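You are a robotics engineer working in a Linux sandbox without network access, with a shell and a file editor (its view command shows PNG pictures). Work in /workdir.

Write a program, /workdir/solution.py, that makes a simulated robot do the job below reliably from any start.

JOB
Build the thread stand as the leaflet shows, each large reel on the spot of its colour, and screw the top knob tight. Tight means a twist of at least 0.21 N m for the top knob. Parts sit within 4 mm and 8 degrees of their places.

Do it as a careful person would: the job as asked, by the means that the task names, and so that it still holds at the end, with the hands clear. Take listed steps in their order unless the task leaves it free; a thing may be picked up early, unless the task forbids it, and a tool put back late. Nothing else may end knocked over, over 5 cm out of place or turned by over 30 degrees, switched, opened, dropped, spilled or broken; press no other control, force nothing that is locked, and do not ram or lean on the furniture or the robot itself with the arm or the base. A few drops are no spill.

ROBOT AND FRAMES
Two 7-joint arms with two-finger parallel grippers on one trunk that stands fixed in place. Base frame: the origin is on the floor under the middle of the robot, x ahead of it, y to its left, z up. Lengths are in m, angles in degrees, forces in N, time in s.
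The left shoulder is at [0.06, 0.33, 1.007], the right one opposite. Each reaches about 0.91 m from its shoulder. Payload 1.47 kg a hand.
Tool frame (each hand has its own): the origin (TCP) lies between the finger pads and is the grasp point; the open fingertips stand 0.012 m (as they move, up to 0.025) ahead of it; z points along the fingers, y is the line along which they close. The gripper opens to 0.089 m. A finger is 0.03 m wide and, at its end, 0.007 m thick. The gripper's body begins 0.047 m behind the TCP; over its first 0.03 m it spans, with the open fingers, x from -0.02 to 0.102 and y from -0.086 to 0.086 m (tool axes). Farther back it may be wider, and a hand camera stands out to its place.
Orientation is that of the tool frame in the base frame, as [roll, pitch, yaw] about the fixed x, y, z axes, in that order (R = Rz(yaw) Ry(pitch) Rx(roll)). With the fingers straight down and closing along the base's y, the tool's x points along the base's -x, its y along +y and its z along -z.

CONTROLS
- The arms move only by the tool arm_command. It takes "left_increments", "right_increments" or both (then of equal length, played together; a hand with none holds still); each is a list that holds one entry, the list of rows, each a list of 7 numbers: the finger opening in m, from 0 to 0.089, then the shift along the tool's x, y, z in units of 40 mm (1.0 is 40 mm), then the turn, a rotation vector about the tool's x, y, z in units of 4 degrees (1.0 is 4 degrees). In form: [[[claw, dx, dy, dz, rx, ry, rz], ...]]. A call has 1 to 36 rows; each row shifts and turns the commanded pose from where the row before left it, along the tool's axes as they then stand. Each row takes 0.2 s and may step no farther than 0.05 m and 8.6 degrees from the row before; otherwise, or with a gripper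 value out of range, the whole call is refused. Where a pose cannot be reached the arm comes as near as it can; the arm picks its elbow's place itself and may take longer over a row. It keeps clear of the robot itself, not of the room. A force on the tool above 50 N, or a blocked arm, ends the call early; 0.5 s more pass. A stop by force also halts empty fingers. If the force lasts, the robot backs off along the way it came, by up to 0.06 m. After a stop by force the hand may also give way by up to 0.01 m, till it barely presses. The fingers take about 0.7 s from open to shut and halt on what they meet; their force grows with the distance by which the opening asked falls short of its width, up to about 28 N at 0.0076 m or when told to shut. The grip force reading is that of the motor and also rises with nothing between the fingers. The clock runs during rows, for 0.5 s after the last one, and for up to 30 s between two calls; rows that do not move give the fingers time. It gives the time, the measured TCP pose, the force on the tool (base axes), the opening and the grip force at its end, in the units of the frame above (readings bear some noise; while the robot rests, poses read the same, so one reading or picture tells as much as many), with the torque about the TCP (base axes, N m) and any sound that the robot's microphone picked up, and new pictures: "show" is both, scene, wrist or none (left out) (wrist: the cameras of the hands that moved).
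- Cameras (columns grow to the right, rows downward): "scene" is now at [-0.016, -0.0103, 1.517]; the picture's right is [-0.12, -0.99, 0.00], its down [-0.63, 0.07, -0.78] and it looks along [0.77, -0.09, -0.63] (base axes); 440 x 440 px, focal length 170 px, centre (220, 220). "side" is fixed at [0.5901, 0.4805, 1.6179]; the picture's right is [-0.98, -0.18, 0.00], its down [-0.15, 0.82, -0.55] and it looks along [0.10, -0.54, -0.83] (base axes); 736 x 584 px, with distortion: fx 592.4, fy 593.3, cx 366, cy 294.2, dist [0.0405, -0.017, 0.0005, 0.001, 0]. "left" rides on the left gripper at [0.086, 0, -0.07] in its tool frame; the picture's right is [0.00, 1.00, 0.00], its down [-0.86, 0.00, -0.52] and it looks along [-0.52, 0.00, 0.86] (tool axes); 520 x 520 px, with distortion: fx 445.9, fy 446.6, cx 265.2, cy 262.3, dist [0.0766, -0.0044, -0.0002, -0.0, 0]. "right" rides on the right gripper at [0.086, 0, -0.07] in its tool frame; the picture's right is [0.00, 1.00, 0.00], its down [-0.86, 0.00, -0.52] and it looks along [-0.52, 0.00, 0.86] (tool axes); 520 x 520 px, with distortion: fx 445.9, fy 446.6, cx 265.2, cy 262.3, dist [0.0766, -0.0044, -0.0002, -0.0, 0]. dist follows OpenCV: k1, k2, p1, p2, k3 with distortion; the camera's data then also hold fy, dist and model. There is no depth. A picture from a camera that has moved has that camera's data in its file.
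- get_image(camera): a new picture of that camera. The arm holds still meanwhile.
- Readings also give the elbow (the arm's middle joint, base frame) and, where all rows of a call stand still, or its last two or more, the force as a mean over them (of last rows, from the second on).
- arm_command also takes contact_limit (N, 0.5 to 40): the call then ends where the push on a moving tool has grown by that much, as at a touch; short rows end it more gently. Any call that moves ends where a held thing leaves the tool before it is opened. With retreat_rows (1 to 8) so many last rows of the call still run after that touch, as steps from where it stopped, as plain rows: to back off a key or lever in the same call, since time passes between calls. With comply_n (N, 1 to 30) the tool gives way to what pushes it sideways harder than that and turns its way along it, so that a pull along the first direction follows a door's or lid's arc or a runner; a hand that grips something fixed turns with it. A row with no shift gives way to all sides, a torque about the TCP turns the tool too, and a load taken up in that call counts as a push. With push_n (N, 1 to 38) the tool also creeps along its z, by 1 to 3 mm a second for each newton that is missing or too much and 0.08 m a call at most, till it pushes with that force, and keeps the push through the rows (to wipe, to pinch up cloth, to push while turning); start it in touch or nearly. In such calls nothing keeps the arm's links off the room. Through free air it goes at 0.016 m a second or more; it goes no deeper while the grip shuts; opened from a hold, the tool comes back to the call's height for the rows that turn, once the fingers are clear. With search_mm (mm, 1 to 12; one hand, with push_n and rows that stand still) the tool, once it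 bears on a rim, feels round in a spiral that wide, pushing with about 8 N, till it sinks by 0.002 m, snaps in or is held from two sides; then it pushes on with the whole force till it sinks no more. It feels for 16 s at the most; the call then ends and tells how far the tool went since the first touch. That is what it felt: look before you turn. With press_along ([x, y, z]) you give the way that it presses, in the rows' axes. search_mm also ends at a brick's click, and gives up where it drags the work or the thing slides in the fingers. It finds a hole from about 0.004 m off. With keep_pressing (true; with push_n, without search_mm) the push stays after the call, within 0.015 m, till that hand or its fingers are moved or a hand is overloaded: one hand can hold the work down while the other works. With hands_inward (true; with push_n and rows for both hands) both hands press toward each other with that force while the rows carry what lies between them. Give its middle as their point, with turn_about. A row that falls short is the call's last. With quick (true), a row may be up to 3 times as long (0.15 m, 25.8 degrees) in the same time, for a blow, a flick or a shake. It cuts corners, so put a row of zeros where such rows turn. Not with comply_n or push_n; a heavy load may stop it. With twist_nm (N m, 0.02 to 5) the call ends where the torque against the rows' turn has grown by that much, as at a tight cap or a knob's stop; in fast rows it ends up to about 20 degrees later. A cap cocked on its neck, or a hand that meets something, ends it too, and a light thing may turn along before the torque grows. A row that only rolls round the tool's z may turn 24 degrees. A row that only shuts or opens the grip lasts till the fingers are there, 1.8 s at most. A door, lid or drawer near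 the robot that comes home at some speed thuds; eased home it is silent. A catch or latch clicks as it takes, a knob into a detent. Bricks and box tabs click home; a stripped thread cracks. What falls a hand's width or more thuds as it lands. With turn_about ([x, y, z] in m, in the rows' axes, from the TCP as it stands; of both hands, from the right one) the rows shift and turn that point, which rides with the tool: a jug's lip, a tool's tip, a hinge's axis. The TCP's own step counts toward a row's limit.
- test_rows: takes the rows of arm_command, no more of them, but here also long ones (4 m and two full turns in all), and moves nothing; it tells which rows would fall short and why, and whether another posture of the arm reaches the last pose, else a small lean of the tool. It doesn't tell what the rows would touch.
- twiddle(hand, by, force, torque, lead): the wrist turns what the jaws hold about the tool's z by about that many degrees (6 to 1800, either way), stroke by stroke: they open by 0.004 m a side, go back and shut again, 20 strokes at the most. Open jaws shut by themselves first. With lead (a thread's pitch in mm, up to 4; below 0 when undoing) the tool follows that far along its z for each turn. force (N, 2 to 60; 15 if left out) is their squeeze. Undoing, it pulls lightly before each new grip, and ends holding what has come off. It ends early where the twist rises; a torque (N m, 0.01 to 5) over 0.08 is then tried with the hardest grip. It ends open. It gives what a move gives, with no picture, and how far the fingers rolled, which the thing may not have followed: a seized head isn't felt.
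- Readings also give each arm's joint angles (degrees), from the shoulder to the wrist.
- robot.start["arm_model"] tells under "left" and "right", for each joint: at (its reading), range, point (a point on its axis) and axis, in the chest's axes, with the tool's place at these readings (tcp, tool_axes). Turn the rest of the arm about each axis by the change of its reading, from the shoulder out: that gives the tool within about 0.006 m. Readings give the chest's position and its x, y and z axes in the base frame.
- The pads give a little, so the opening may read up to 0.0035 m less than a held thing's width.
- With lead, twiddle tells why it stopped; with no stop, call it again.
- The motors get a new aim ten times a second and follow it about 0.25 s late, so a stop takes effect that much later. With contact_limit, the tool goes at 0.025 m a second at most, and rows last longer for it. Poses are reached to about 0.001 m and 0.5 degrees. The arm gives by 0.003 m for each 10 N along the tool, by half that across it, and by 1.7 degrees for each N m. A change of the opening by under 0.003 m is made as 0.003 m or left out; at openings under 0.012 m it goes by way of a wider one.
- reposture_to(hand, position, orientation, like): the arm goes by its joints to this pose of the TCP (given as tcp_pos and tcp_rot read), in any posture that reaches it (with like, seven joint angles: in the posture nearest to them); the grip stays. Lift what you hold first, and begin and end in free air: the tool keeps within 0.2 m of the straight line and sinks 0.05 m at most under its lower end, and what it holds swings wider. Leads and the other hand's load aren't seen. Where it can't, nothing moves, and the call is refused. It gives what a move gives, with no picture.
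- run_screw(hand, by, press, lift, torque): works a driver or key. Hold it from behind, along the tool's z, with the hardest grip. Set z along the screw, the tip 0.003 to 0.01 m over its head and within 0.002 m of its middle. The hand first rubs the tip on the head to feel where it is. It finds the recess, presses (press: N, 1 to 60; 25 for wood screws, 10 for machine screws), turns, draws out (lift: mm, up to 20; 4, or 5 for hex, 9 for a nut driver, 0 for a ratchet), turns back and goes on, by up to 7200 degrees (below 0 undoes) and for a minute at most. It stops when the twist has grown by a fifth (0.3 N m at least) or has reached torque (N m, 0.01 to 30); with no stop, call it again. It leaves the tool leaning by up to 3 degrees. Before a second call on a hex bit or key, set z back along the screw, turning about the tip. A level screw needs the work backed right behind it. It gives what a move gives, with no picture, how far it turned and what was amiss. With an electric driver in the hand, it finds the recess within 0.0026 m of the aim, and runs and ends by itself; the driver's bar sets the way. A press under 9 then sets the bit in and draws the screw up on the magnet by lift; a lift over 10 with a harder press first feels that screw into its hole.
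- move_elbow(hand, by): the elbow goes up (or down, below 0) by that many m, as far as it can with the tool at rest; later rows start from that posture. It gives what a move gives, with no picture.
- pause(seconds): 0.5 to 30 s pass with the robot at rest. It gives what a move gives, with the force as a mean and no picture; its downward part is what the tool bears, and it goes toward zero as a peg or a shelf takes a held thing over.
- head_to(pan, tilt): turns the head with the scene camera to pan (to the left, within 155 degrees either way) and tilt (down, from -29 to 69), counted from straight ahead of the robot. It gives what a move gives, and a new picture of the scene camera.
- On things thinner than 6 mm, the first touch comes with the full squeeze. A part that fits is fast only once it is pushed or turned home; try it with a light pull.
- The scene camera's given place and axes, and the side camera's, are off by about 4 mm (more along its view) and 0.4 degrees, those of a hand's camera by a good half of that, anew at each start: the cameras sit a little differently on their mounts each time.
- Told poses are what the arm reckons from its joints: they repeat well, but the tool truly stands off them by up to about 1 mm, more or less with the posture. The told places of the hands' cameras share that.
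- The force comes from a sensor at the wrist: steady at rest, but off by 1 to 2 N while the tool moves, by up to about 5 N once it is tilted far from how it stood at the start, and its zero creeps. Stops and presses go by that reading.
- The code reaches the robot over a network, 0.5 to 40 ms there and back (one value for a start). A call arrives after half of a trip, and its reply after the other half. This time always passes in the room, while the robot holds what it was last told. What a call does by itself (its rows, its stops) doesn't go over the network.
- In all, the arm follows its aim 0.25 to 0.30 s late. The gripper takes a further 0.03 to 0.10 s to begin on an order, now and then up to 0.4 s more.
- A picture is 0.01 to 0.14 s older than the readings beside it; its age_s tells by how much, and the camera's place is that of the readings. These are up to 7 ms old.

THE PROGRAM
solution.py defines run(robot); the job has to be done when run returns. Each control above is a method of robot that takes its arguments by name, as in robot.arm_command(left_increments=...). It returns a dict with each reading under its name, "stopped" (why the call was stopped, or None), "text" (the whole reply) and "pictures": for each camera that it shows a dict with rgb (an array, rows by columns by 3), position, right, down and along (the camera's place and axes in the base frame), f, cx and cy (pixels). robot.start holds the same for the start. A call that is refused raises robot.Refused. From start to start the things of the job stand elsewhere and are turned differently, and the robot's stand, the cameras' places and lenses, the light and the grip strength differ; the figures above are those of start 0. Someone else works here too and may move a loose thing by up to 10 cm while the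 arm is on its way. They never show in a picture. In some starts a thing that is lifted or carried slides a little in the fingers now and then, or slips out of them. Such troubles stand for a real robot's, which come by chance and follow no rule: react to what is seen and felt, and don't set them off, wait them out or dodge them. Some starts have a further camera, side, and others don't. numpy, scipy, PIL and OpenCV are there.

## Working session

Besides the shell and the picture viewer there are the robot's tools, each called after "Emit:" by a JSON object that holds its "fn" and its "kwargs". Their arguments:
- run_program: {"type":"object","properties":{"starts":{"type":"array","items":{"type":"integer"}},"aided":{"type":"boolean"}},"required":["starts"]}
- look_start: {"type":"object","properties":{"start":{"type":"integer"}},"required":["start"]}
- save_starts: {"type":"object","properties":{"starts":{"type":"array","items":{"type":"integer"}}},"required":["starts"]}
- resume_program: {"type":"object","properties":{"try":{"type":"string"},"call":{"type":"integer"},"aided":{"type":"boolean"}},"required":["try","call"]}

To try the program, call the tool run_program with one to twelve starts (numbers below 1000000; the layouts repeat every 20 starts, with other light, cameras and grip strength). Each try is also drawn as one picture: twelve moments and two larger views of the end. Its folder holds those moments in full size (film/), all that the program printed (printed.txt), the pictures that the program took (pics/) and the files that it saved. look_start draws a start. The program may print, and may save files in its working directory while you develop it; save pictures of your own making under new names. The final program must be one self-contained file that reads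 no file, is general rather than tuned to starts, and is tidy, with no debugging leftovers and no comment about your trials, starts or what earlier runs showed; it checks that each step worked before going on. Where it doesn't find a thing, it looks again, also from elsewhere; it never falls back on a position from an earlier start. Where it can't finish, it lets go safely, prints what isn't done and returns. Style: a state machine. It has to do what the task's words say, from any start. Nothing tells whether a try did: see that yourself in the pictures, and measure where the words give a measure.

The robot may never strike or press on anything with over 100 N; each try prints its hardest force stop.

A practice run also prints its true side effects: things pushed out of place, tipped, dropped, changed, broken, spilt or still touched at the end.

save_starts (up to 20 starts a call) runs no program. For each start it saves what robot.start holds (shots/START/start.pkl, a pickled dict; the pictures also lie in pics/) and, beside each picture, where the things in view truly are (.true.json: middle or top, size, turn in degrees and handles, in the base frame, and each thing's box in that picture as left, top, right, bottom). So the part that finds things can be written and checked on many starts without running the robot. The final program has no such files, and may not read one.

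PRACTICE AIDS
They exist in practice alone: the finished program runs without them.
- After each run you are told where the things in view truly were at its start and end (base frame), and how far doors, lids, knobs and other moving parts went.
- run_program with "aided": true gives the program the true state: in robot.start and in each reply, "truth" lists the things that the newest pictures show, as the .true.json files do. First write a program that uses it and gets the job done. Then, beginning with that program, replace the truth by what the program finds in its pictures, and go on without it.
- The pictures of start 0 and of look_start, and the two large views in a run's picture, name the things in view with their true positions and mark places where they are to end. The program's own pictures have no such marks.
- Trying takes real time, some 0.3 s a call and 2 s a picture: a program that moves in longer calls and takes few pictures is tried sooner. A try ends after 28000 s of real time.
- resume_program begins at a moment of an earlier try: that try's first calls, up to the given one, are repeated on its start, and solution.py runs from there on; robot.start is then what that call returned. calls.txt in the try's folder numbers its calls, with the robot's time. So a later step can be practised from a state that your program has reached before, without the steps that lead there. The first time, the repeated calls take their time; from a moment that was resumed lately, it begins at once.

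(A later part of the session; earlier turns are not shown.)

```bash
cd /workdir && cat src/d_scene.py src/e_plan.py
```

```text
# ---------------------------------------------------------------- what is where

@dataclass(eq=False)
class Seat:
    """A place on the stand: the part that belongs there, the part that carries it, and where on that."""
    name: str
    kind: str
    carrier: str
    at: np.ndarray
    tip: float

    @property
    def on_post(self):
        return not self.at[:2].any()


COLUMN_TOP = BASE_TOP + SHAPES['column'].height
HUB_TOP = COLUMN_TOP + SHAPES['tier'].height
CUSHION_TOP = HUB_TOP + SHAPES['cushion'].height
LEAFLET = [
    [Seat(f'{colour} reel', colour, 'base', np.r_[at, BASE_TOP], BASE_PEG_TOP) for colour, at in SPOTS.items()],
    [Seat('column', 'column', 'base', UP * BASE_TOP, STUD_TOP)],
    [Seat('upper tier', 'tier', 'base', UP * COLUMN_TOP, STUD_TOP)],
    [Seat(f'small reel {i + 1}', 'small', 'tier', np.r_[at, TIER_TOP], TIER_PEG_TOP) for i, at in enumerate(TIER_PEGS)],
    [Seat('pincushion', 'cushion', 'base', UP * HUB_TOP, STUD_TOP)],
    [Seat('top knob', 'knob', 'base', UP * CUSHION_TOP, STUD_TOP)],
]


class Scene:
    """The parts as they were last seen."""

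    def __init__(self):
        self.things, self.level, self.outline = [], None, np.zeros((0, 2), np.float32)
        self.last_seen, self.phantoms = {}, []

    def one(self, kind):
        return next((thing for thing in self.things if thing.kind == kind), None)

    def others(self, *things):
        return [other for other in self.things if other not in things]

    @property
    def base(self):
        return self.one('base')

    @property
    def stand(self):
        return [thing for thing in self.things if thing.seat or thing.kind == 'base']

    @property
    def loose(self):
        return self.others(*self.stand)

    @property
    def missing(self):
        kinds = list(KIT)
        for thing in self.others(self.base):
            kinds.remove(thing.kind)
        return kinds

    def open_seats(self):
        """The seats still to be filled, for each step of the leaflet that is not done."""
        taken = [thing.seat for thing in self.things]
        return [seats for seats in ([seat for seat in step if seat not in taken] for step in LEAFLET) if seats]

    def seat_pose(self, seat):
        return self.one(seat.carrier).pose @ Pose(seat.at)

    def add(self, things):
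        """Notes new things; those that stand on the board show how far it goes at least."""
        self.things += things
        for thing in things:
            if thing.tilt < 10 and abs(thing.pose.p[2] - self.level) < 4 * MM:
                foot = thing.pose.p[:2] + polar(thing.shape.radius, np.arange(0, 360, 30))
                self.outline = cv2.convexHull(np.r_[self.outline, foot].astype(np.float32))[:, 0]

    def forget(self, thing):
        self.things.remove(thing)
        self.last_seen[thing.kind] = thing.middle

    def plausible(self, xy):
        """Whether a part seen here is in reach, and not where a closer look has shown that there is none."""
        return length((xy[0], abs(xy[1])) - SHOULDER[:2]) < 0.92 and all(length(xy - at) > 20 * MM for at in self.phantoms)

    def inland(self, xy):
        """How far this place lies inside the part of the board that is known to be there."""
        return cv2.pointPolygonTest(self.outline, (float(xy[0]), float(xy[1])), True)

    def room(self, xy, things):
        """How far these places are from the nearest of these things."""
        pillars = np.concatenate([thing.pillars() for thing in things] + [[(9, 9, 0, 0)]])
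        return (np.linalg.norm(xy[..., None, :] - pillars[:, :2], axis=-1) - pillars[:, 3]).min(-1)

    def move_stand(self, old, new):
        """Shifts and turns the whole stand on the board as one of its parts went from the old pose to the new."""
        R = turn('z', new.yaw - old.yaw)
        change = Pose(np.r_[new.p[:2], old.p[2]] - R @ old.p, R)
        for thing in self.stand:
            thing.pose = change @ thing.pose

    def track_stand(self, view, reach=6 * MM, yaw=4):
        """Measures the stand anew; True if it shows, False if it should but doesn't, None if it is out of view."""
        marks = [thing for thing in self.stand if thing.kind == 'tier'] + [self.base]
        mark = next((mark for mark in marks if len(view.edges(mark, self.others(mark), 4)[0].points) > 60), None)
        if not mark:
            return None
        old = mark.pose
        self.move_stand(old, view.slide(mark, self.others(mark), reach, yaw))
        fit = view.fit(mark, self.others(mark), 3 * MM, (1.5 * MM, 0.2, 3))
        shows = fit.score > 0.5 and fit.support > 35
        self.move_stand(mark.pose, fit.pose if shows else old)
        return shows

    def track_stud(self, view):
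        """Measures the stand by the bright top of its stud; returns whether that shows."""
        base = self.base
        fit = view.fit(Thing('stud', base.pose), self.others(base), 5 * MM, (0.5 * MM, 0.05, 0.05))
        if fit.score > 0.8:
            self.move_stand(base.pose, fit.pose)
        return fit.score > 0.8

    def track_loose(self, view, held=None):
        """Measures the loose things in view anew, and forgets those that are no longer where they were."""
        for thing in self.loose:
            if thing is held or not view.inside(view.project(thing.middle)):
                continue
            if angle_between(view.eye - thing.middle, UP) > 50:
                continue
            fit = view.fit(thing, self.others(thing), 6 * MM, (0.3 * MM, 0.2, 5))
            if fit.in_view > 0.5 and fit.score > 0.55:
                thing.pose = fit.pose
            elif fit.in_view > 0.7 and fit.score < 0.4:
                self.forget(thing)

    def discover(self, view, thorough):
        """Adds the missing parts that the view shows; if thorough, also those that have fallen."""
        finder, centre = Finder(view), self.base.pose.p[:2]
        self.add(finder.find(self.missing, [self.level], Finder.UPRIGHT, self.things, (MM, 0.3, 5), self.plausible))
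        if not thorough:
            return
        shelves = [(self.level, np.inf), (self.level - 10 * MM, np.inf), (self.level + BASE_TOP, BASE_RADIUS)]
        shelves += [(thing.pose.p[2] + TIER_TOP, thing.shape.radius) for thing in self.stand if thing.kind == 'tier']
        for level, radius in shelves:
            for postures in (Finder.LYING, Finder.UPRIGHT + Finder.INVERTED):
                self.things += finder.find(self.missing, [level], postures, self.things, (3 * MM, 3, 10),
                                           lambda xy: length(xy - centre) < radius and self.plausible(xy))


# ---------------------------------------------------------------- planning
# A pitch is the angle between a held part's axis and the line of the fingers.  At SIGHT_PITCH the camera
# looks straight down the bore.

SIGHT_PITCH = 47
PITCHES = np.array([wrap(pitch + quarter) for quarter in (0, 90, 180, 270) for pitch in (0, 20, 35, SIGHT_PITCH, 57, 70)])
LEAST_TILT, MOST_TILT = -45, 60
HEADINGS = np.arange(-150.0, 151, 15)
PLAY = 12 * MM                          # how much wider than a part the fingers open
OVER_BOARD, OVER_PARTS = 12 * MM, 22 * MM   # how high a part is carried
CRUISE, ALOFT = 125 * MM, 280 * MM      # how high over the board an empty hand goes by rows, and by its joints
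REGRASP_COST, COST_PER_METRE = 6, 10


def anchor(shape, pitch, shallow):
    """Where in the tool's frame the middle of a part's foot is to lie.  The fingers take the end that is nearer
    to the hand; a shallow grip keeps them off the board beside a lying part."""
    sin, cos = np.sin(np.radians(pitch)), np.cos(np.radians(pitch))
    axis, across = np.array([sin, 0, -cos]), np.array([cos, 0, sin])
    corners = np.array([(x, 0, fingertip(shape.grip)) for x in (-15 * MM, 15 * MM)])
    if cos > -0.01:
        along = (corners @ axis).min() + shape.depth - shape.height
    else:
        along = (corners @ axis).max() - shape.depth
    aside = 10 * MM * abs(sin)
    if shallow:
        aside = max(aside, (corners @ across * np.sign(sin)).max() - shape.grip / 2 + 3 * MM)
    return along * axis + aside * np.sign(sin) * across


def stances_at(thing, headings, pitch, foot):
    """The stances with these headings in which thing has this pitch and its foot at this place in the hand."""
    axis = thing.pose.axis
    lean = np.degrees(np.arctan2(polar(1, headings) @ axis[:2], axis[2]))
    stances = np.c_[np.zeros((len(headings), 3)), headings, wrap(pitch - lean)]
    stances[:, :3] = thing.pose.p - tool_axes(stances) @ foot
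    return stances


def standoff(thing):
    """How far above its grip the hand is clear of the part."""
    return 45 * MM if thing.tilt > 20 else thing.shape.depth + 20 * MM


def pitch_of(grip):
    return bearing((-grip.axis[2], grip.axis[0]))


@dataclass
class Move:
    """One errand of one arm: the part, the pitch to take it at, the pose or the seat that it is to have, and the
    stance that the hand is making for."""
    arm: Arm
    thing: Thing
    pitch: float
    goal: Thing
    stance: np.ndarray


class Planner:
    """Chooses grasps and routes; it sees the things as upright pillars and the hand as balls."""

    def __init__(self, scene, arms):
        self.scene, self.arms, self.barred = scene, arms, []

    def floor(self, arm, stances, balls, things, margin, level=None):
        """For each stance, the least height of the TCP at which the balls and the forearm are clear."""
        wrist = arm.wrist(stances)[:, None]
        forearm = wrist + unit(arm.shoulder - wrist) * np.arange(0, 0.25, 0.06)[:, None]
        centres = np.concatenate([stances[:, None, :3] + balls[:, :3] @ tool_axes(stances).transpose(0, 2, 1), forearm], 1)
        radii = np.r_[balls[:, 3], np.full(forearm.shape[1], 48 * MM)]
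        least = np.tile((level or self.scene.level) + radii, (len(stances), 1))
        for x, y, top, radius in (pillar for thing in things for pillar in thing):
            apart = np.maximum(np.hypot(centres[..., 0] - x, centres[..., 1] - y) - radius - margin, 0)
            least = np.where(apart < radii, np.maximum(least, top + np.sqrt(np.abs(radii ** 2 - apart ** 2))), least)
        return stances[:, 2] + (least - centres[..., 2]).max(1)

    def rate(self, arm, site, stances, without, spare=0.0):
        """The cost of each stance for taking or leaving the part at site; infinite where it can't be had."""
        shape = site.shape
        lift = np.maximum(self.lift(site), self.scene.level + CRUISE - stances[:, 2])
        stretch = np.maximum(arm.stretch(stances), arm.stretch(raised(stances, lift))) + spare
        cost = (np.maximum(stretch - 0.59, 0) / 0.04) ** 2 + np.abs(stances[:, 3] - bearing(site.middle - arm.shoulder)) / 60
        cost[(stretch > FULL_STRETCH) | (stances[:, 4] < LEAST_TILT) | (stances[:, 4] > MOST_TILT)] = np.inf
        for other, stance in self.barred:
            cost[(other is arm) & (np.abs(stances - stance) < (0.02, 0.02, 0.06, 20, 8)).all(1)] = np.inf
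        own = [pillar for pillar in site.pillars() if site.tilt < 10 and
               (length(pillar[:2] - site.pose.p[:2]) > 20 * MM or pillar[3] > shape.grip)]
        pillars = [own] + [thing.pillars() for thing in self.scene.others(*without)
                           if length((thing.middle - site.middle)[:2]) < 0.4]
        balls = np.unique(np.r_[hand_balls(shape.grip), hand_balls(shape.grip + PLAY)], axis=0)
        level = min(self.scene.level, site.middle[2] - shape.radius * (site.tilt > 45) - shape.middle[2] * (site.tilt <= 45))
        clear = np.flatnonzero(np.isfinite(cost))
        for margin, penalty in ((1.5 * MM, np.inf), (5 * MM, 1.5), (10 * MM, 0.5)):
            free = self.floor(arm, stances[clear], balls, pillars, margin, level) < stances[clear, 2] - MM
            cost[clear[~free]] += penalty
            clear = clear[free]
        return cost

    @staticmethod
    def headings(site):
        if 45 < site.tilt < 135:
            return wrap(bearing(site.pose.axis) + np.array([0, 180.0]))
        if site.kind == 'base':
            return wrap(site.pose.yaw + np.arange(0, 360.0, 90))
        return HEADINGS

    def lift(self, site):
        """How far above site the hand has to get with the part."""
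        if site.seat:
            return self.scene.one(site.seat.carrier).pose.p[2] + site.seat.tip + OVER_PARTS - site.pose.p[2]
        return standoff(site)

    def holds(self, site, *without, spare=0.0):
        """The cost of the best stance at site, and that stance, for each arm and pitch."""
        stances = np.array([stances_at(site, self.headings(site), pitch, anchor(site.shape, pitch, site.tilt > 20))
                            for pitch in PITCHES])
        cost = np.array([self.rate(arm, site, stances.reshape(-1, 5), without, spare) for arm in self.arms])
        cost = cost.reshape(len(self.arms), *stances.shape[:2])
        if site.seat:
            cost += np.abs(PITCHES - SIGHT_PITCH)[:, None] / (5 if site.seat.on_post else 25) * (site.kind != 'knob')
            cost[:, (PITCHES != 0) & (site.kind == 'knob')] = np.inf
        return cost.min(2), stances[np.arange(len(PITCHES)), cost.argmin(2)]

    def strain(self, arm, start, end, site):
        """The strain on the joints in carrying a part from start to end at site, and in leaving it there."""
        low, hover = start + 0.6 * (end - start), raised(end, self.lift(site))
        low[2] = start[2] + OVER_BOARD
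        path = [start, low, raised(low, max(hover[2] - low[2], 0)), hover, end, self.aloft(arm, end)]
        if arm.held:
            return arm.linkage.strain(arm.joints, path)
        return arm.linkage.strain(arm.upright(start), [self.aloft(arm, start), *path])

    def spots(self, thing):
        """Free places on the board for thing, the nearest first."""
        scene = self.scene
        low, high = scene.outline.min(0), scene.outline.max(0)
        grid = np.stack(np.meshgrid(*(np.arange(a, b, 20 * MM) for a, b in zip(low, high))), -1).reshape(-1, 2)
        grid = grid[scene.room(grid, scene.others(thing)) > thing.shape.bound + 15 * MM]
        grid = [xy for xy in grid if scene.inland(xy) > 0.6 * thing.shape.radius]
        return sorted(grid, key=lambda xy: length(xy - thing.middle[:2]))

    def next_move(self, thing, goal):
        """The first move that takes thing toward goal: straight there if one grip serves, else by way of the board."""
        start, grasps = self.holds(thing, thing)
        end = self.holds(goal, thing)[0]
        sites, total = [goal], (start + end)[None]
        if thing.tilt > 20 or not np.isfinite(total).any():
            spots = self.spots(thing)
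            sites = [Thing.resting(thing.kind, xy, self.scene.level, np.eye(3)) for xy in spots[:60] + spots[60::3]]
            sites += [Thing.resting(thing.kind, xy, self.scene.level, turn('z', yaw) @ turn('y', 90))
                      for xy in spots[:12:3] + spots[12::12] for yaw in range(0, 360, 30) if thing.tilt > 20]
            if not sites:
                return None
            costs = np.array([self.holds(site, thing, spare=8 * MM)[0] for site in sites])
            away = np.array([[length((site.middle - other.middle)[:2]) for other in (thing, goal)] for site in sites])
            to_go = (costs + end).min((1, 2)) + np.array([0 if site.tilt < 20 else np.inf for site in sites])
            to_go += COST_PER_METRE * away[:, 1] / 2
            for _ in range(3):
                onward = (costs + to_go[:, None, None]).min(0)
                to_go = np.minimum(to_go, (costs + onward).min((1, 2)) + REGRASP_COST)
            total = start + costs + (to_go + COST_PER_METRE * away[:, 0])[:, None, None]
        least, move = np.inf, None
        for site, arm, pitch in zip(*np.unravel_index(total.argsort(axis=None)[:25], total.shape)):
            if total[site, arm, pitch] < least:
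                ends = grasps[arm, pitch], self.holds(sites[site], thing)[1][arm, pitch]
                cost = total[site, arm, pitch] + self.strain(self.arms[arm], *ends, sites[site])
                if cost < least:
                    least, move = cost, Move(self.arms[arm], thing, PITCHES[pitch], sites[site], ends[0])
        return move

    def seating_move(self, seats):
        """The next move for these seats: the nearest part first, to the farthest seat that takes it."""
        scene = self.scene
        parts = sorted((thing for thing in scene.loose if thing.kind in [seat.kind for seat in seats]),
                       key=lambda thing: length((thing.middle - scene.base.pose.p)[:2]))
        for thing in parts:
            goals = [Thing(seat.kind, scene.seat_pose(seat), seat) for seat in seats if seat.kind == thing.kind]
            for goal in sorted(goals, key=lambda goal: -length(goal.pose.p[:2])):
                move = self.next_move(thing, goal)
                if move:
                    return move
        crowded = np.array([parts[0].middle[:2], scene.base.pose.p[:2]])
        return self.clearing_move([thing for thing in scene.others(parts[0], *scene.stand)
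                                   if scene.room(crowded[0], [thing]) < 0.08], crowded)

    def clearing_move(self, things, places):
        """A move that takes one of these things away from these places."""
        for thing in things:
            spots = [xy for xy in self.spots(thing)
                     if np.linalg.norm(places - xy, axis=1).min() > BASE_RADIUS + thing.shape.radius + 30 * MM]
            for xy in spots[:30:5]:
                move = self.next_move(thing, Thing.resting(thing.kind, xy, self.scene.level, np.eye(3)))
                if move:
                    return move
        return None

    def drawing_move(self):
        """The move that slides the stand to where its knob is in reach, or one that clears the way for that."""
        scene = self.scene
        place, in_the_way = self.stand_place()
        if place is None:
            return None
        if in_the_way:
            return self.clearing_move(in_the_way, np.linspace(scene.base.pose.p[:2], place, 5))
        handle = max((thing for thing in scene.stand if thing is scene.base or thing.seat.on_post),
                     key=lambda thing: thing.pose.p[2])
        goal = Thing(handle.kind, handle.pose.shifted(np.r_[place - scene.base.pose.p[:2], 0]))
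        cost, grasps = self.holds(handle, handle)
        cost = cost + self.holds(goal, *scene.stand)[0] + np.abs(PITCHES - SIGHT_PITCH) / 25
        arm, pitch = np.unravel_index(cost.argmin(), cost.shape)
        return Move(self.arms[arm], handle, PITCHES[pitch], goal, grasps[arm, pitch]) if np.isfinite(cost).any() else None

    def putting_back(self, arm):
        """A move that stands what the arm holds on a free spot nearby."""
        for xy in self.spots(arm.held)[:40]:
            goal = Thing.resting(arm.held.kind, xy, self.scene.level, np.eye(3))
            stance = self.placing_stance(arm, goal)
            if stance is not None:
                return Move(arm, arm.held, pitch_of(arm.grip), goal, stance)
        return None

    def placing_stance(self, arm, goal):
        """The best stance for leaving at goal what the arm holds, as it lies in the fingers now."""
        held, headings = arm.held, self.headings(goal)
        if goal.seat and held.shape.period:
            headings = wrap(arm.stance_of(arm.pose)[3] + goal.pose.yaw - held.pose.yaw + np.arange(0, 360, 90))
        stances = stances_at(goal, headings, pitch_of(arm.grip), arm.grip.p)
        cost = self.rate(arm, goal, stances, [held])
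        for i in np.flatnonzero(cost < cost.min() + 5):
            cost[i] += self.strain(arm, arm.stance, stances[i], goal)
        return stances[cost.argmin()] if np.isfinite(cost).any() else None

    def screwing_stretch(self, centres):
        """How far the nearer arm has to stretch to screw the knob onto a stand at each of these places."""
        height = self.scene.level + STUD_TOP + OVER_PARTS + anchor(SHAPES['knob'], 0, False)[2]
        stances = np.c_[centres, np.tile((height, 0, 0), (len(centres), 1))]
        return np.min([arm.stretch(stances) for arm in self.arms], axis=0)

    def stand_place(self):
        """Where to draw the stand so that the knob is in reach, and the loose things that are in the way there."""
        scene, here = self.scene, self.scene.base.pose.p[:2]
        steps = np.arange(-0.3, 0.3, 5 * MM)
        places = here + np.stack(np.meshgrid(steps, steps), -1).reshape(-1, 2)
        places = places[self.screwing_stretch(places) < FULL_STRETCH - 15 * MM]
        places = np.array([xy for xy in places if scene.inland(xy) > 0.55 * BASE_RADIUS]).reshape(-1, 2)
        if not len(places):
            return None, []
        way = np.linspace(here, places, 8)[1:]
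        room = np.array([scene.room(way, [thing]).min(0) for thing in scene.loose] + [np.ones(len(places))]) - BASE_RADIUS
        cost = (100 * (room < 8 * MM).sum(0) + np.maximum(0.04 - room.min(0), 0) / 0.02
                + self.screwing_stretch(places) / 0.03 + np.linalg.norm(places - here, axis=1) / 0.1)
        best = cost.argmin()
        return places[best], [thing for thing, gap in zip(scene.loose, room[:, best]) if gap < 8 * MM]

    def lookout(self, point, distance, headings=HEADINGS, tilts=(CAMERA_TILT, 40, 50, 60), arms=None):
        """An arm and a stance in which its camera looks at point from this far, if there is one."""
        stances = np.array([(0, 0, 0, heading, tilt) for heading in headings for tilt in tilts], float)
        axes = tool_axes(stances)
        sight = axes @ (turn('y', -CAMERA_TILT) @ UP)
        stances[:, :3] = point - distance * sight - axes @ CAMERA_PLACE
        options = []
        for arm in arms or self.arms:
            free = arm.stretch(stances) < FULL_STRETCH - 5 * MM
            if self.scene.level:
                pillars = [thing.pillars() for thing in self.scene.things]
                free &= self.floor(arm, stances, hand_balls(WIDE_OPEN), pillars, 20 * MM) < stances[:, 2] - 20 * MM
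            cost = (np.abs(stances[:, 4] - tilts[0]) / 20 + np.abs(stances[:, 3] - bearing(point - arm.shoulder)) / 60
                    + arm.stretch(stances) / 0.2 + 0.5 * arm.resting)
            options += [(c, arm, stance) for c, stance in zip(cost[free], stances[free])]
        return min(options, key=lambda option: option[0], default=(0, None, None))[1:]

    def part_floor(self, arm, stances, pillars):
        """For each stance, the least height of the TCP at which the held part is carried."""
        shape, axes = arm.held.shape, tool_axes(stances)
        ends = stances[:, None, :3] + arm.grip.carry([(0, 0, 0), shape.middle, UP * shape.top]) @ axes.transpose(0, 2, 1)
        bottom = ends[..., 2].min(1) - shape.radius * np.linalg.norm((axes @ arm.grip.axis)[:, :2], axis=1)
        apart = np.linalg.norm(ends[:, :, None, :2] - pillars[:, :2], axis=-1).min(1) - pillars[:, 3] - shape.radius
        under = np.where(apart < 12 * MM, pillars[:, 2] + OVER_PARTS, self.scene.level + OVER_BOARD)
        return stances[:, 2] - bottom + under.max(1)

    def aloft(self, arm, stance):
        """The nearest stance with the same turn of the hand that is high above all things and in reach."""
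        if not self.scene.level:
            return stance
        inward = np.r_[unit((arm.shoulder - stance[:3])[:2]), 0, 0, 0]
        stances = raised(stance, max(self.scene.level + ALOFT - stance[2], 0)) + np.outer(np.arange(0, 0.3, 0.01), inward)
        return stances[np.argmax(arm.stretch(stances) < FULL_STRETCH)]

    def route(self, arm, end, to_stand=False):
        """Stances that lead to above end.  An empty hand keeps high; a part is carried low, and over free board."""
        scene, start = self.scene, arm.stance
        pillars = [thing.pillars() for thing in scene.others(arm.held)]
        balls = hand_balls(arm.gap if arm.held else max(arm.gap, arm.opening))
        aside = np.r_[polar(1, bearing(end - start) + 90), 0, 0, 0]
        bends = itertools.product(((0.5, 0.5), (0.1, 0.1), (0.9, 0.9), (0.1, 0.9)), (-0.12, -0.08, -0.04, 0.04, 0.08, 0.12))
        options = []
        for shares, swerve in [((0.5, 0.5), 0), *bends]:
            knots = np.array([start, *(start + share * (end - start) + swerve * aside for share in shares), end])
            gone = np.r_[0, np.cumsum(np.linalg.norm(np.diff(knots[:, :2], axis=0), axis=1) + 1e-6)]
            count = int(max(gone[-1] / (18 * MM if arm.held else 29 * MM), length((end - start)[3:]) / 7.4)) + 2
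            path = np.linspace(start, end, count)
            path[:, :2] = np.transpose([np.interp(np.linspace(0, gone[-1], count), gone, k) for k in knots.T[:2]])
            if arm.held:
                least = np.maximum(self.floor(arm, path, balls, pillars, 8 * MM) + 5 * MM,
                                   self.part_floor(arm, path, np.concatenate(pillars)))
                near = np.linalg.norm(path[:, :2] - scene.base.pose.p[:2], axis=1) < BASE_RADIUS
                least = np.maximum(least, end[2] * (near & to_stand))
            elif scene.level:
                least = np.maximum(self.floor(arm, path, balls, pillars, 20 * MM) + 20 * MM, path[:, 2])
                least = np.maximum(least, (scene.level + CRUISE) * (gone[-1] > 0.05))
            else:
                least = path[:, 2].copy()
            least = np.maximum(least, np.maximum(np.r_[least[1:], end[2]], np.r_[start[2], least[:-1]]))
            path[:, 2] = np.minimum(np.maximum.accumulate(least), np.maximum.accumulate(least[::-1])[::-1])
            cost = 1000 * max(arm.stretch(path).max() - FULL_STRETCH - 3 * MM, 0)
            if arm.held:
                risk = np.mean([(z - scene.level) / 0.03 + 8 * (scene.inland((x, y)) < 0) for x, y, z in path[:, :3]])
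                cost += gone[-1] * (1 + risk)
            options.append((cost, list(path)))
            if not cost:
                break
        return min(options, key=lambda option: option[0])[1]

    def go(self, arm, end, to_stand=False):
        """Takes the hand to end; it comes to rest above end before it goes down."""
        path = self.route(arm, end, to_stand)
        arm.move(path)
        if path[-1][2] > end[2] + 0.5 * MM:
            arm.move([end])
```

```bash
cd /workdir && cat src/a_shapes.py
```

```text
"""Builds the thread stand of the leaflet with two arms.

The hand cameras find each part by fitting its known shape to the edges in a picture.  A planner picks
the arm, the grasp and a low route for it.  Above its peg or the post, the part in the fingers and its
target are measured in one picture, and the part is lowered by touch.  A state machine takes the
leaflet's steps in their order, checks each, and fetches again what was moved or has slipped.
"""
import itertools
from dataclasses import dataclass, field

import cv2
import numpy as np
from scipy.spatial.transform import Rotation

MM = 1e-3
UP = np.array([0.0, 0.0, 1.0])


# ---------------------------------------------------------------- geometry

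def turn(axis, degrees):
    """Rotation matrix about the x, y or z axis."""
    c, s = np.cos(np.radians(degrees)), np.sin(np.radians(degrees))
    return np.array({'x': [[1, 0, 0], [0, c, -s], [0, s, c]],
                     'y': [[c, 0, s], [0, 1, 0], [-s, 0, c]],
                     'z': [[c, -s, 0], [s, c, 0], [0, 0, 1]]}[axis], float)


def unit(v):
    v = np.asarray(v, float)
    return v / np.maximum(np.linalg.norm(v, axis=-1, keepdims=True), 1e-12)


def length(v):
    return float(np.linalg.norm(v))


def polar(radius, degrees):
    a = np.radians(degrees)
    return np.stack([radius * np.cos(a), radius * np.sin(a)], -1)


def bearing(v):
    return float(np.degrees(np.arctan2(v[1], v[0])))


def wrap(degrees, period=360.0):
    return (degrees + period / 2) % period - period / 2


def angle_between(a, b):
    return float(np.degrees(np.arccos(np.clip(unit(a) @ unit(b), -1, 1))))


def swing(a, b):
    """The least rotation that takes direction a to direction b."""
    return Rotation.from_rotvec(unit(np.cross(a, b)) * angle_between(a, b), degrees=True).as_matrix()


@dataclass
class Pose:
    p: np.ndarray
    R: np.ndarray = field(default_factory=lambda: np.eye(3))

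    def __matmul__(self, other):
        return Pose(self.p + self.R @ other.p, self.R @ other.R)

    def inverse(self):
        return Pose(-self.R.T @ self.p, self.R.T)

    def carry(self, points):
        return np.asarray(points, float) @ self.R.T + self.p

    def shifted(self, by):
        return Pose(self.p + by, self.R)

    @property
    def axis(self):
        return self.R[:, 2]

    @property
    def yaw(self):
        return bearing(self.R[:, 0])


# ---------------------------------------------------------------- the kit

COLOURS = {
    'felt': (95, 103, 122), 'white': (250, 243, 225), 'walnut': (110, 65, 35), 'wood': (220, 165, 110),
    'post': (185, 125, 75), 'birch': (240, 210, 160), 'steel': (235, 235, 235), 'brass': (240, 195, 85),
    'bronze': (135, 95, 35), 'velvet': (160, 40, 42), 'cream': (245, 235, 212), 'finger': (45, 42, 38),
    'red': (225, 78, 72), 'yellow': (238, 208, 75), 'green': (92, 165, 80), 'blue': (92, 118, 200),
    'black': (88, 80, 76),
}
MATERIALS = list(COLOURS)
PALETTE = np.array(list(COLOURS.values()), float)
SPOT_COLOURS = ('red', 'yellow', 'green', 'blue', 'black')

BASE_RADIUS, BASE_TOP, BASE_PEG_TOP = 104 * MM, 24 * MM, 62 * MM
POST_HALF, POST_TOP, STUD_TOP = 6 * MM, 172 * MM, 186 * MM
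TIER_TOP, TIER_PEG_TOP = 15 * MM, 46 * MM
SPOTS = {colour: polar(76 * MM, 180 + 72 * i) for i, colour in enumerate(SPOT_COLOURS)}
TIER_PEGS = [polar(47 * MM, 90 * i) for i in range(4)]


def turned(profile, material, at=(0.0, 0.0)):
    """Solids (x, y, z0, z1, r0, r1, is_box, material) from a profile of (z, radius) in mm."""
    return [(*at, z0 * MM, z1 * MM, r0 * MM, r1 * MM, 0, MATERIALS.index(material))
            for (z0, r0), (z1, r1) in zip(profile, profile[1:])]


def block(z0, z1, half_x, half_y, material, at=(0.0, 0.0)):
    """A box as a solid; its two radii are its half widths."""
    return [(*at, z0, z1, half_x, half_y, 1, MATERIALS.index(material))]


def peg(foot, top, at):
    foot, top = foot / MM, top / MM
    return turned([(foot, 3), (top - 4, 3), (top, 1.6)], 'birch', at)


def label(z, inner, outer, material, at=(0.0, 0.0)):
    return [(*at, z, inner, outer, MATERIALS.index(material))]


class Shape:
    """Convex solids along z, less a through bore, with flat rings of paint on their top faces.

    face is the height of the outline that shows best from above, tell are the materials by whose colour it
    is known, period is the turn after which it looks the same, and the fingers take it by its width grip,
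    down to depth under its height.
    """

    def __init__(self, solids, bore=0.0, square_bore=False, paint=(), tell=(), period=0,
                 height=0.0, face=0.0, grip=0.0, depth=0.0):
        self.solids = np.array(solids, float)
        self.bore, self.square_bore, self.paint, self.period = bore, square_bore, list(paint), period
        self.top = self.solids[:, 3].max()
        self.height = height or self.top
        self.face = face or self.top
        self.radius = (np.hypot(*self.solids[:, :2].T) + self.solids[:, 4:6].max(1)).max()
        self.grip, self.depth = grip or 2 * self.radius, depth
        self.tell = [MATERIALS.index(m) for m in tell]
        self.middle = UP * (self.top + self.solids[:, 2].min()) / 2
        self.bound = np.hypot(self.radius * (1 + 0.42 * self.solids[:, 6].max()), self.top - self.middle[2])
        self.rims, self.pillars = self._rims(), self._pillars()

    def _pillars(self):
        """Upright cylinders (x, y, top, radius) that together hold the shape."""
        x, y, _, top, r0, r1, box, _ = self.solids.T
        pillars = np.unique(np.c_[x, y, top, np.where(box, np.hypot(r0, r1), np.maximum(r0, r1))], axis=0)
        return np.array([p for p in pillars if ((pillars[:, :2] == p[:2]) & (pillars[:, 2:] >= p[2:])).all(1).sum() == 1])

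    def _rims(self):
        """Outlines (x, y, z, half width in x and in y, is_box) that do not depend on the point of view."""
        rims = [(x, y, z, *((r0, r1) if box else (r, r)), box)
                for x, y, z0, z1, r0, r1, box, _ in self.solids for z, r in ((z0, r0), (z1, r1))]
        rims += [(x, y, z, r, r, 0) for x, y, z, inner, outer, _ in self.paint for r in (inner, outer) if r]
        if self.bore:
            rims += [(0, 0, z, self.bore, self.bore, self.square_bore) for z in (0, self.height)]
        return np.unique(np.round(rims, 6), axis=0)

    def outline(self, eye, step):
        """Points and tangents along all edges as seen from eye, the hidden ones included."""
        points, tangents = [], []

        def line(a, b):
            n = max(1, int(length(b - a) / step))
            points.append(a + (b - a) * ((np.arange(n) + 0.5) / n)[:, None])
            tangents.append(np.tile(unit(b - a), (n, 1)))

        corners = np.array([(1, 1), (-1, 1), (-1, -1), (1, -1), (1, 1)])
        for x, y, z, r, across, box in self.rims:
            if box:
                for a, b in zip(corners, corners[1:]):
                    line(np.r_[(x, y) + a * (r, across), z], np.r_[(x, y) + b * (r, across), z])
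            else:
                a = np.linspace(0, 360, int(np.clip(2 * np.pi * r / step, 12, 160)), endpoint=False)
                points.append(np.c_[(x, y) + polar(r, a), np.full(len(a), z)])
                tangents.append(np.c_[polar(1, a + 90), np.zeros(len(a))])
        for x, y, z0, z1, r0, r1, box, _ in self.solids:
            if box:
                for a in corners[:4]:
                    line(np.r_[(x, y) + a * (r0, r1), z0], np.r_[(x, y) + a * (r0, r1), z1])
                continue
            toward = eye[:2] - (x, y)
            graze = (r0 + (r1 - r0) * (eye[2] - z0) / (z1 - z0)) / max(length(toward), 1e-9)
            if abs(graze) < 1:
                for side in (-1, 1):
                    a = bearing(toward) + side * np.degrees(np.arccos(graze))
                    line(np.r_[(x, y) + polar(r0, a), z0], np.r_[(x, y) + polar(r1, a), z1])
        return np.concatenate(points), np.concatenate(tangents)

    @staticmethod
    def _passage(solids, eye, rays):
        """Where the rays enter and leave the side walls of each solid."""
        x, y, z0, z1, r0, r1, box = solids.T[:7, :, None]
        ox, oy, (dx, dy, dz) = eye[0] - x, eye[1] - y, rays.T
        slope = (r1 - r0) / (z1 - z0)
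        radius = r0 + slope * (eye[2] - z0)
        a = dx * dx + dy * dy - (slope * dz) ** 2 + 1e-15
        b = ox * dx + oy * dy - slope * dz * radius
        root = b * b - a * (ox * ox + oy * oy - radius * radius)
        half = np.sqrt(np.maximum(root, 0))
        enter, leave = (-b - half) / a, (-b + half) / a
        enter = np.where((a < 0) & (slope * dz < 0), -np.inf, np.where(root < 0, np.inf, enter))
        leave = np.where((a < 0) & (slope * dz > 0), np.inf, leave)
        if box.any():
            dx, dy = dx + 1e-12, dy + 1e-12
            span_x, span_y = r0 / np.abs(dx), r1 / np.abs(dy)
            enter = np.where(box, np.maximum(-ox / dx - span_x, -oy / dy - span_y), enter)
            leave = np.where(box, np.minimum(-ox / dx + span_x, -oy / dy + span_y), leave)
        return enter, leave

    def cast(self, eye, rays):
        """Depth, material and surface normal of what each ray meets first, and whether that is in the bore."""
        wall, leave = self._passage(self.solids, eye, rays)
        faces = (self.solids[:, 2:4].T[:, :, None] - eye[2]) / (rays[:, 2] + 1e-12)
        enter, leave = np.maximum(wall, faces.min(0)), np.minimum(leave, faces.max(0))
        in_bore = np.zeros(enter.shape, bool)
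        if self.bore:
            bore = np.array([[0, 0, 0, 1, self.bore, self.bore, self.square_bore]], float)
            bore_in, bore_out = self._passage(bore, eye, rays)
            in_bore = (enter > bore_in) & (enter < bore_out)
            enter = np.where(in_bore, bore_out, enter)
        enter = np.where((enter < leave) & (enter > 0), enter, np.inf)
        first = enter.argmin(0), np.arange(len(rays))
        depth, solid, in_bore = enter[first], self.solids[first[0]], in_bore[first]
        hit = eye + rays * np.minimum(depth, 9)[:, None]
        flat = ~in_bore & (depth > wall[first])
        lean = np.where(in_bore | (solid[:, 6] > 0), 0, (solid[:, 4] - solid[:, 5]) / (solid[:, 3] - solid[:, 2]))
        normal = unit(np.c_[unit(hit[:, :2] - solid[:, :2]) * np.where(in_bore, -1, 1)[:, None], lean])
        normal[flat] = -np.sign(rays[flat, 2:]) * UP
        material = solid[:, 7].astype(int)
        for x, y, z, inner, outer, paint in self.paint:
            r = np.hypot(hit[:, 0] - x, hit[:, 1] - y)
            material[flat & (np.abs(hit[:, 2] - z) < 1e-5) & (r > inner) & (r < outer)] = paint
        return depth, material, normal, in_bore


def reel_shape(radius, height, bore, depth, material):
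    solids = (turned([(0, radius), (3, radius)], 'birch')
              + turned([(3, radius - 1.2), (height - 3, radius - 1.2)], material)
              + turned([(height - 3, radius), (height, radius - 0.2)], 'birch'))
    paint = (label(height * MM, (bore + 1.15) * MM, (radius - 2.4) * MM, material)
             + label(height * MM, 0, (bore + 0.4) * MM, 'walnut'))
    return Shape(solids, bore * MM, paint=paint, tell=[material], depth=depth * MM)


SHAPES = {colour: reel_shape(18, 50, 4.4, 25, colour) for colour in SPOT_COLOURS}
SHAPES['small'] = reel_shape(14, 34, 3.9, 21, 'cream')
SHAPES['column'] = Shape(
    turned([(0, 15), (8, 15), (10, 13.5), (16, 15), (59, 15), (65, 13.5), (67, 15), (75, 15)], 'post'),
    9 * MM, tell=['post'], depth=30 * MM)
SHAPES['tier'] = Shape(
    turned([(0, 65.7), (15, 65.7)], 'wood') + turned([(15, 16.2), (38, 16.2)], 'wood')
    + [s for at in TIER_PEGS for s in peg(TIER_TOP, TIER_PEG_TOP, at)],
    6.3 * MM, square_bore=True, tell=['wood'], period=90, height=38 * MM, face=TIER_TOP, grip=33 * MM, depth=19 * MM)
SHAPES['cushion'] = Shape(
    turned([(0, 26), (10, 27)], 'wood')
    + turned([(10, 25), (17, 26.6), (23, 26.7), (29, 25.8), (35, 19)], 'velvet')
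    + turned([(35, 13.6), (36, 13.6)], 'wood'), 9 * MM, tell=['velvet'], face=32.5 * MM, depth=31 * MM)
SHAPES['knob'] = Shape(
    turned([(0, 12.2), (2, 12.2)], 'bronze') + turned([(2, 11.5), (5.7, 13.7), (18.3, 13.7), (21.5, 10.9)], 'bronze'),
    paint=label(21.5 * MM, 0, 10.9 * MM, 'brass') + label(0, 3.5 * MM, 12.2 * MM, 'brass'),
    tell=['brass', 'bronze'], face=20 * MM, depth=16 * MM)
SHAPES['base'] = Shape(
    turned([(0, 104), (21.5, 104), (24, 101.5)], 'walnut')
    + [s for at in SPOTS.values() for s in peg(BASE_TOP, BASE_PEG_TOP, at)]
    + block(BASE_TOP, POST_TOP, POST_HALF, POST_HALF, 'post') + turned([(172, 3), (184, 3), (186, 2)], 'steel'),
    paint=label(BASE_TOP, 0, 100.5 * MM, 'white')
    + [ring for colour, at in SPOTS.items() for ring in label(BASE_TOP, 0, 22 * MM, colour, at)],
    tell=SPOT_COLOURS, period=360, face=BASE_TOP, grip=2 * POST_HALF, depth=75 * MM)
SHAPES['stud'] = Shape(turned([(185.9, 2), (186, 2)], 'steel'))
REELS = [*SPOT_COLOURS, *['small'] * 4]
KIT = [*REELS, 'column', 'tier', 'cushion', 'knob']


@dataclass(eq=False)
class Thing:
    """A part, where it was last seen, and the seat on the stand that it has taken, if any."""
    kind: str
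    pose: Pose
    seat: object = None

    @classmethod
    def resting(cls, kind, xy, level, R):
        """The part with its middle over xy, turned by R, as it rests on a top at this level."""
        shape, upright = SHAPES[kind], min(abs(R[2, 2]), 1)
        z = level + upright * shape.middle[2] + np.sqrt(1 - upright ** 2) * shape.radius
        return cls(kind, Pose(np.r_[xy, z] - R @ shape.middle, R))

    @property
    def shape(self):
        return SHAPES[self.kind]

    @property
    def middle(self):
        return self.pose.carry(self.shape.middle)

    @property
    def tilt(self):
        return angle_between(self.pose.axis, UP)

    def flipped(self):
        R = self.pose.R @ turn('x', 180)
        return Thing(self.kind, Pose(self.middle - R @ self.shape.middle, R))

    def pillars(self):
        """Upright cylinders (x, y, top, radius) that together hold the part."""
        shape = self.shape
        if self.tilt < 10:
            return np.c_[self.pose.carry(shape.pillars[:, :3]), shape.pillars[:, 3]]
        spine = self.pose.carry(np.outer(np.linspace(0.1, 0.9, 4), UP * shape.top))
        bulge = shape.radius * np.sin(np.radians(self.tilt)) + 0.1 * shape.top * abs(self.pose.axis[2])
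        return np.c_[spine + UP * bulge, np.full(len(spine), shape.radius)]

    def overlaps(self, other):
        """Whether the two would have to share the same room."""
        def cores(thing):
            return thing.pose.carry(np.outer(np.linspace(0.2, 0.8, 3), UP * thing.shape.face))
        apart = cores(self)[:, None] - cores(other)
        aside = np.hypot(apart[..., 0], apart[..., 1]) < 0.8 * (self.shape.radius + other.shape.radius)
        return bool((aside & (np.abs(apart[..., 2]) < 0.13 * (self.shape.face + other.shape.face))).any())
```

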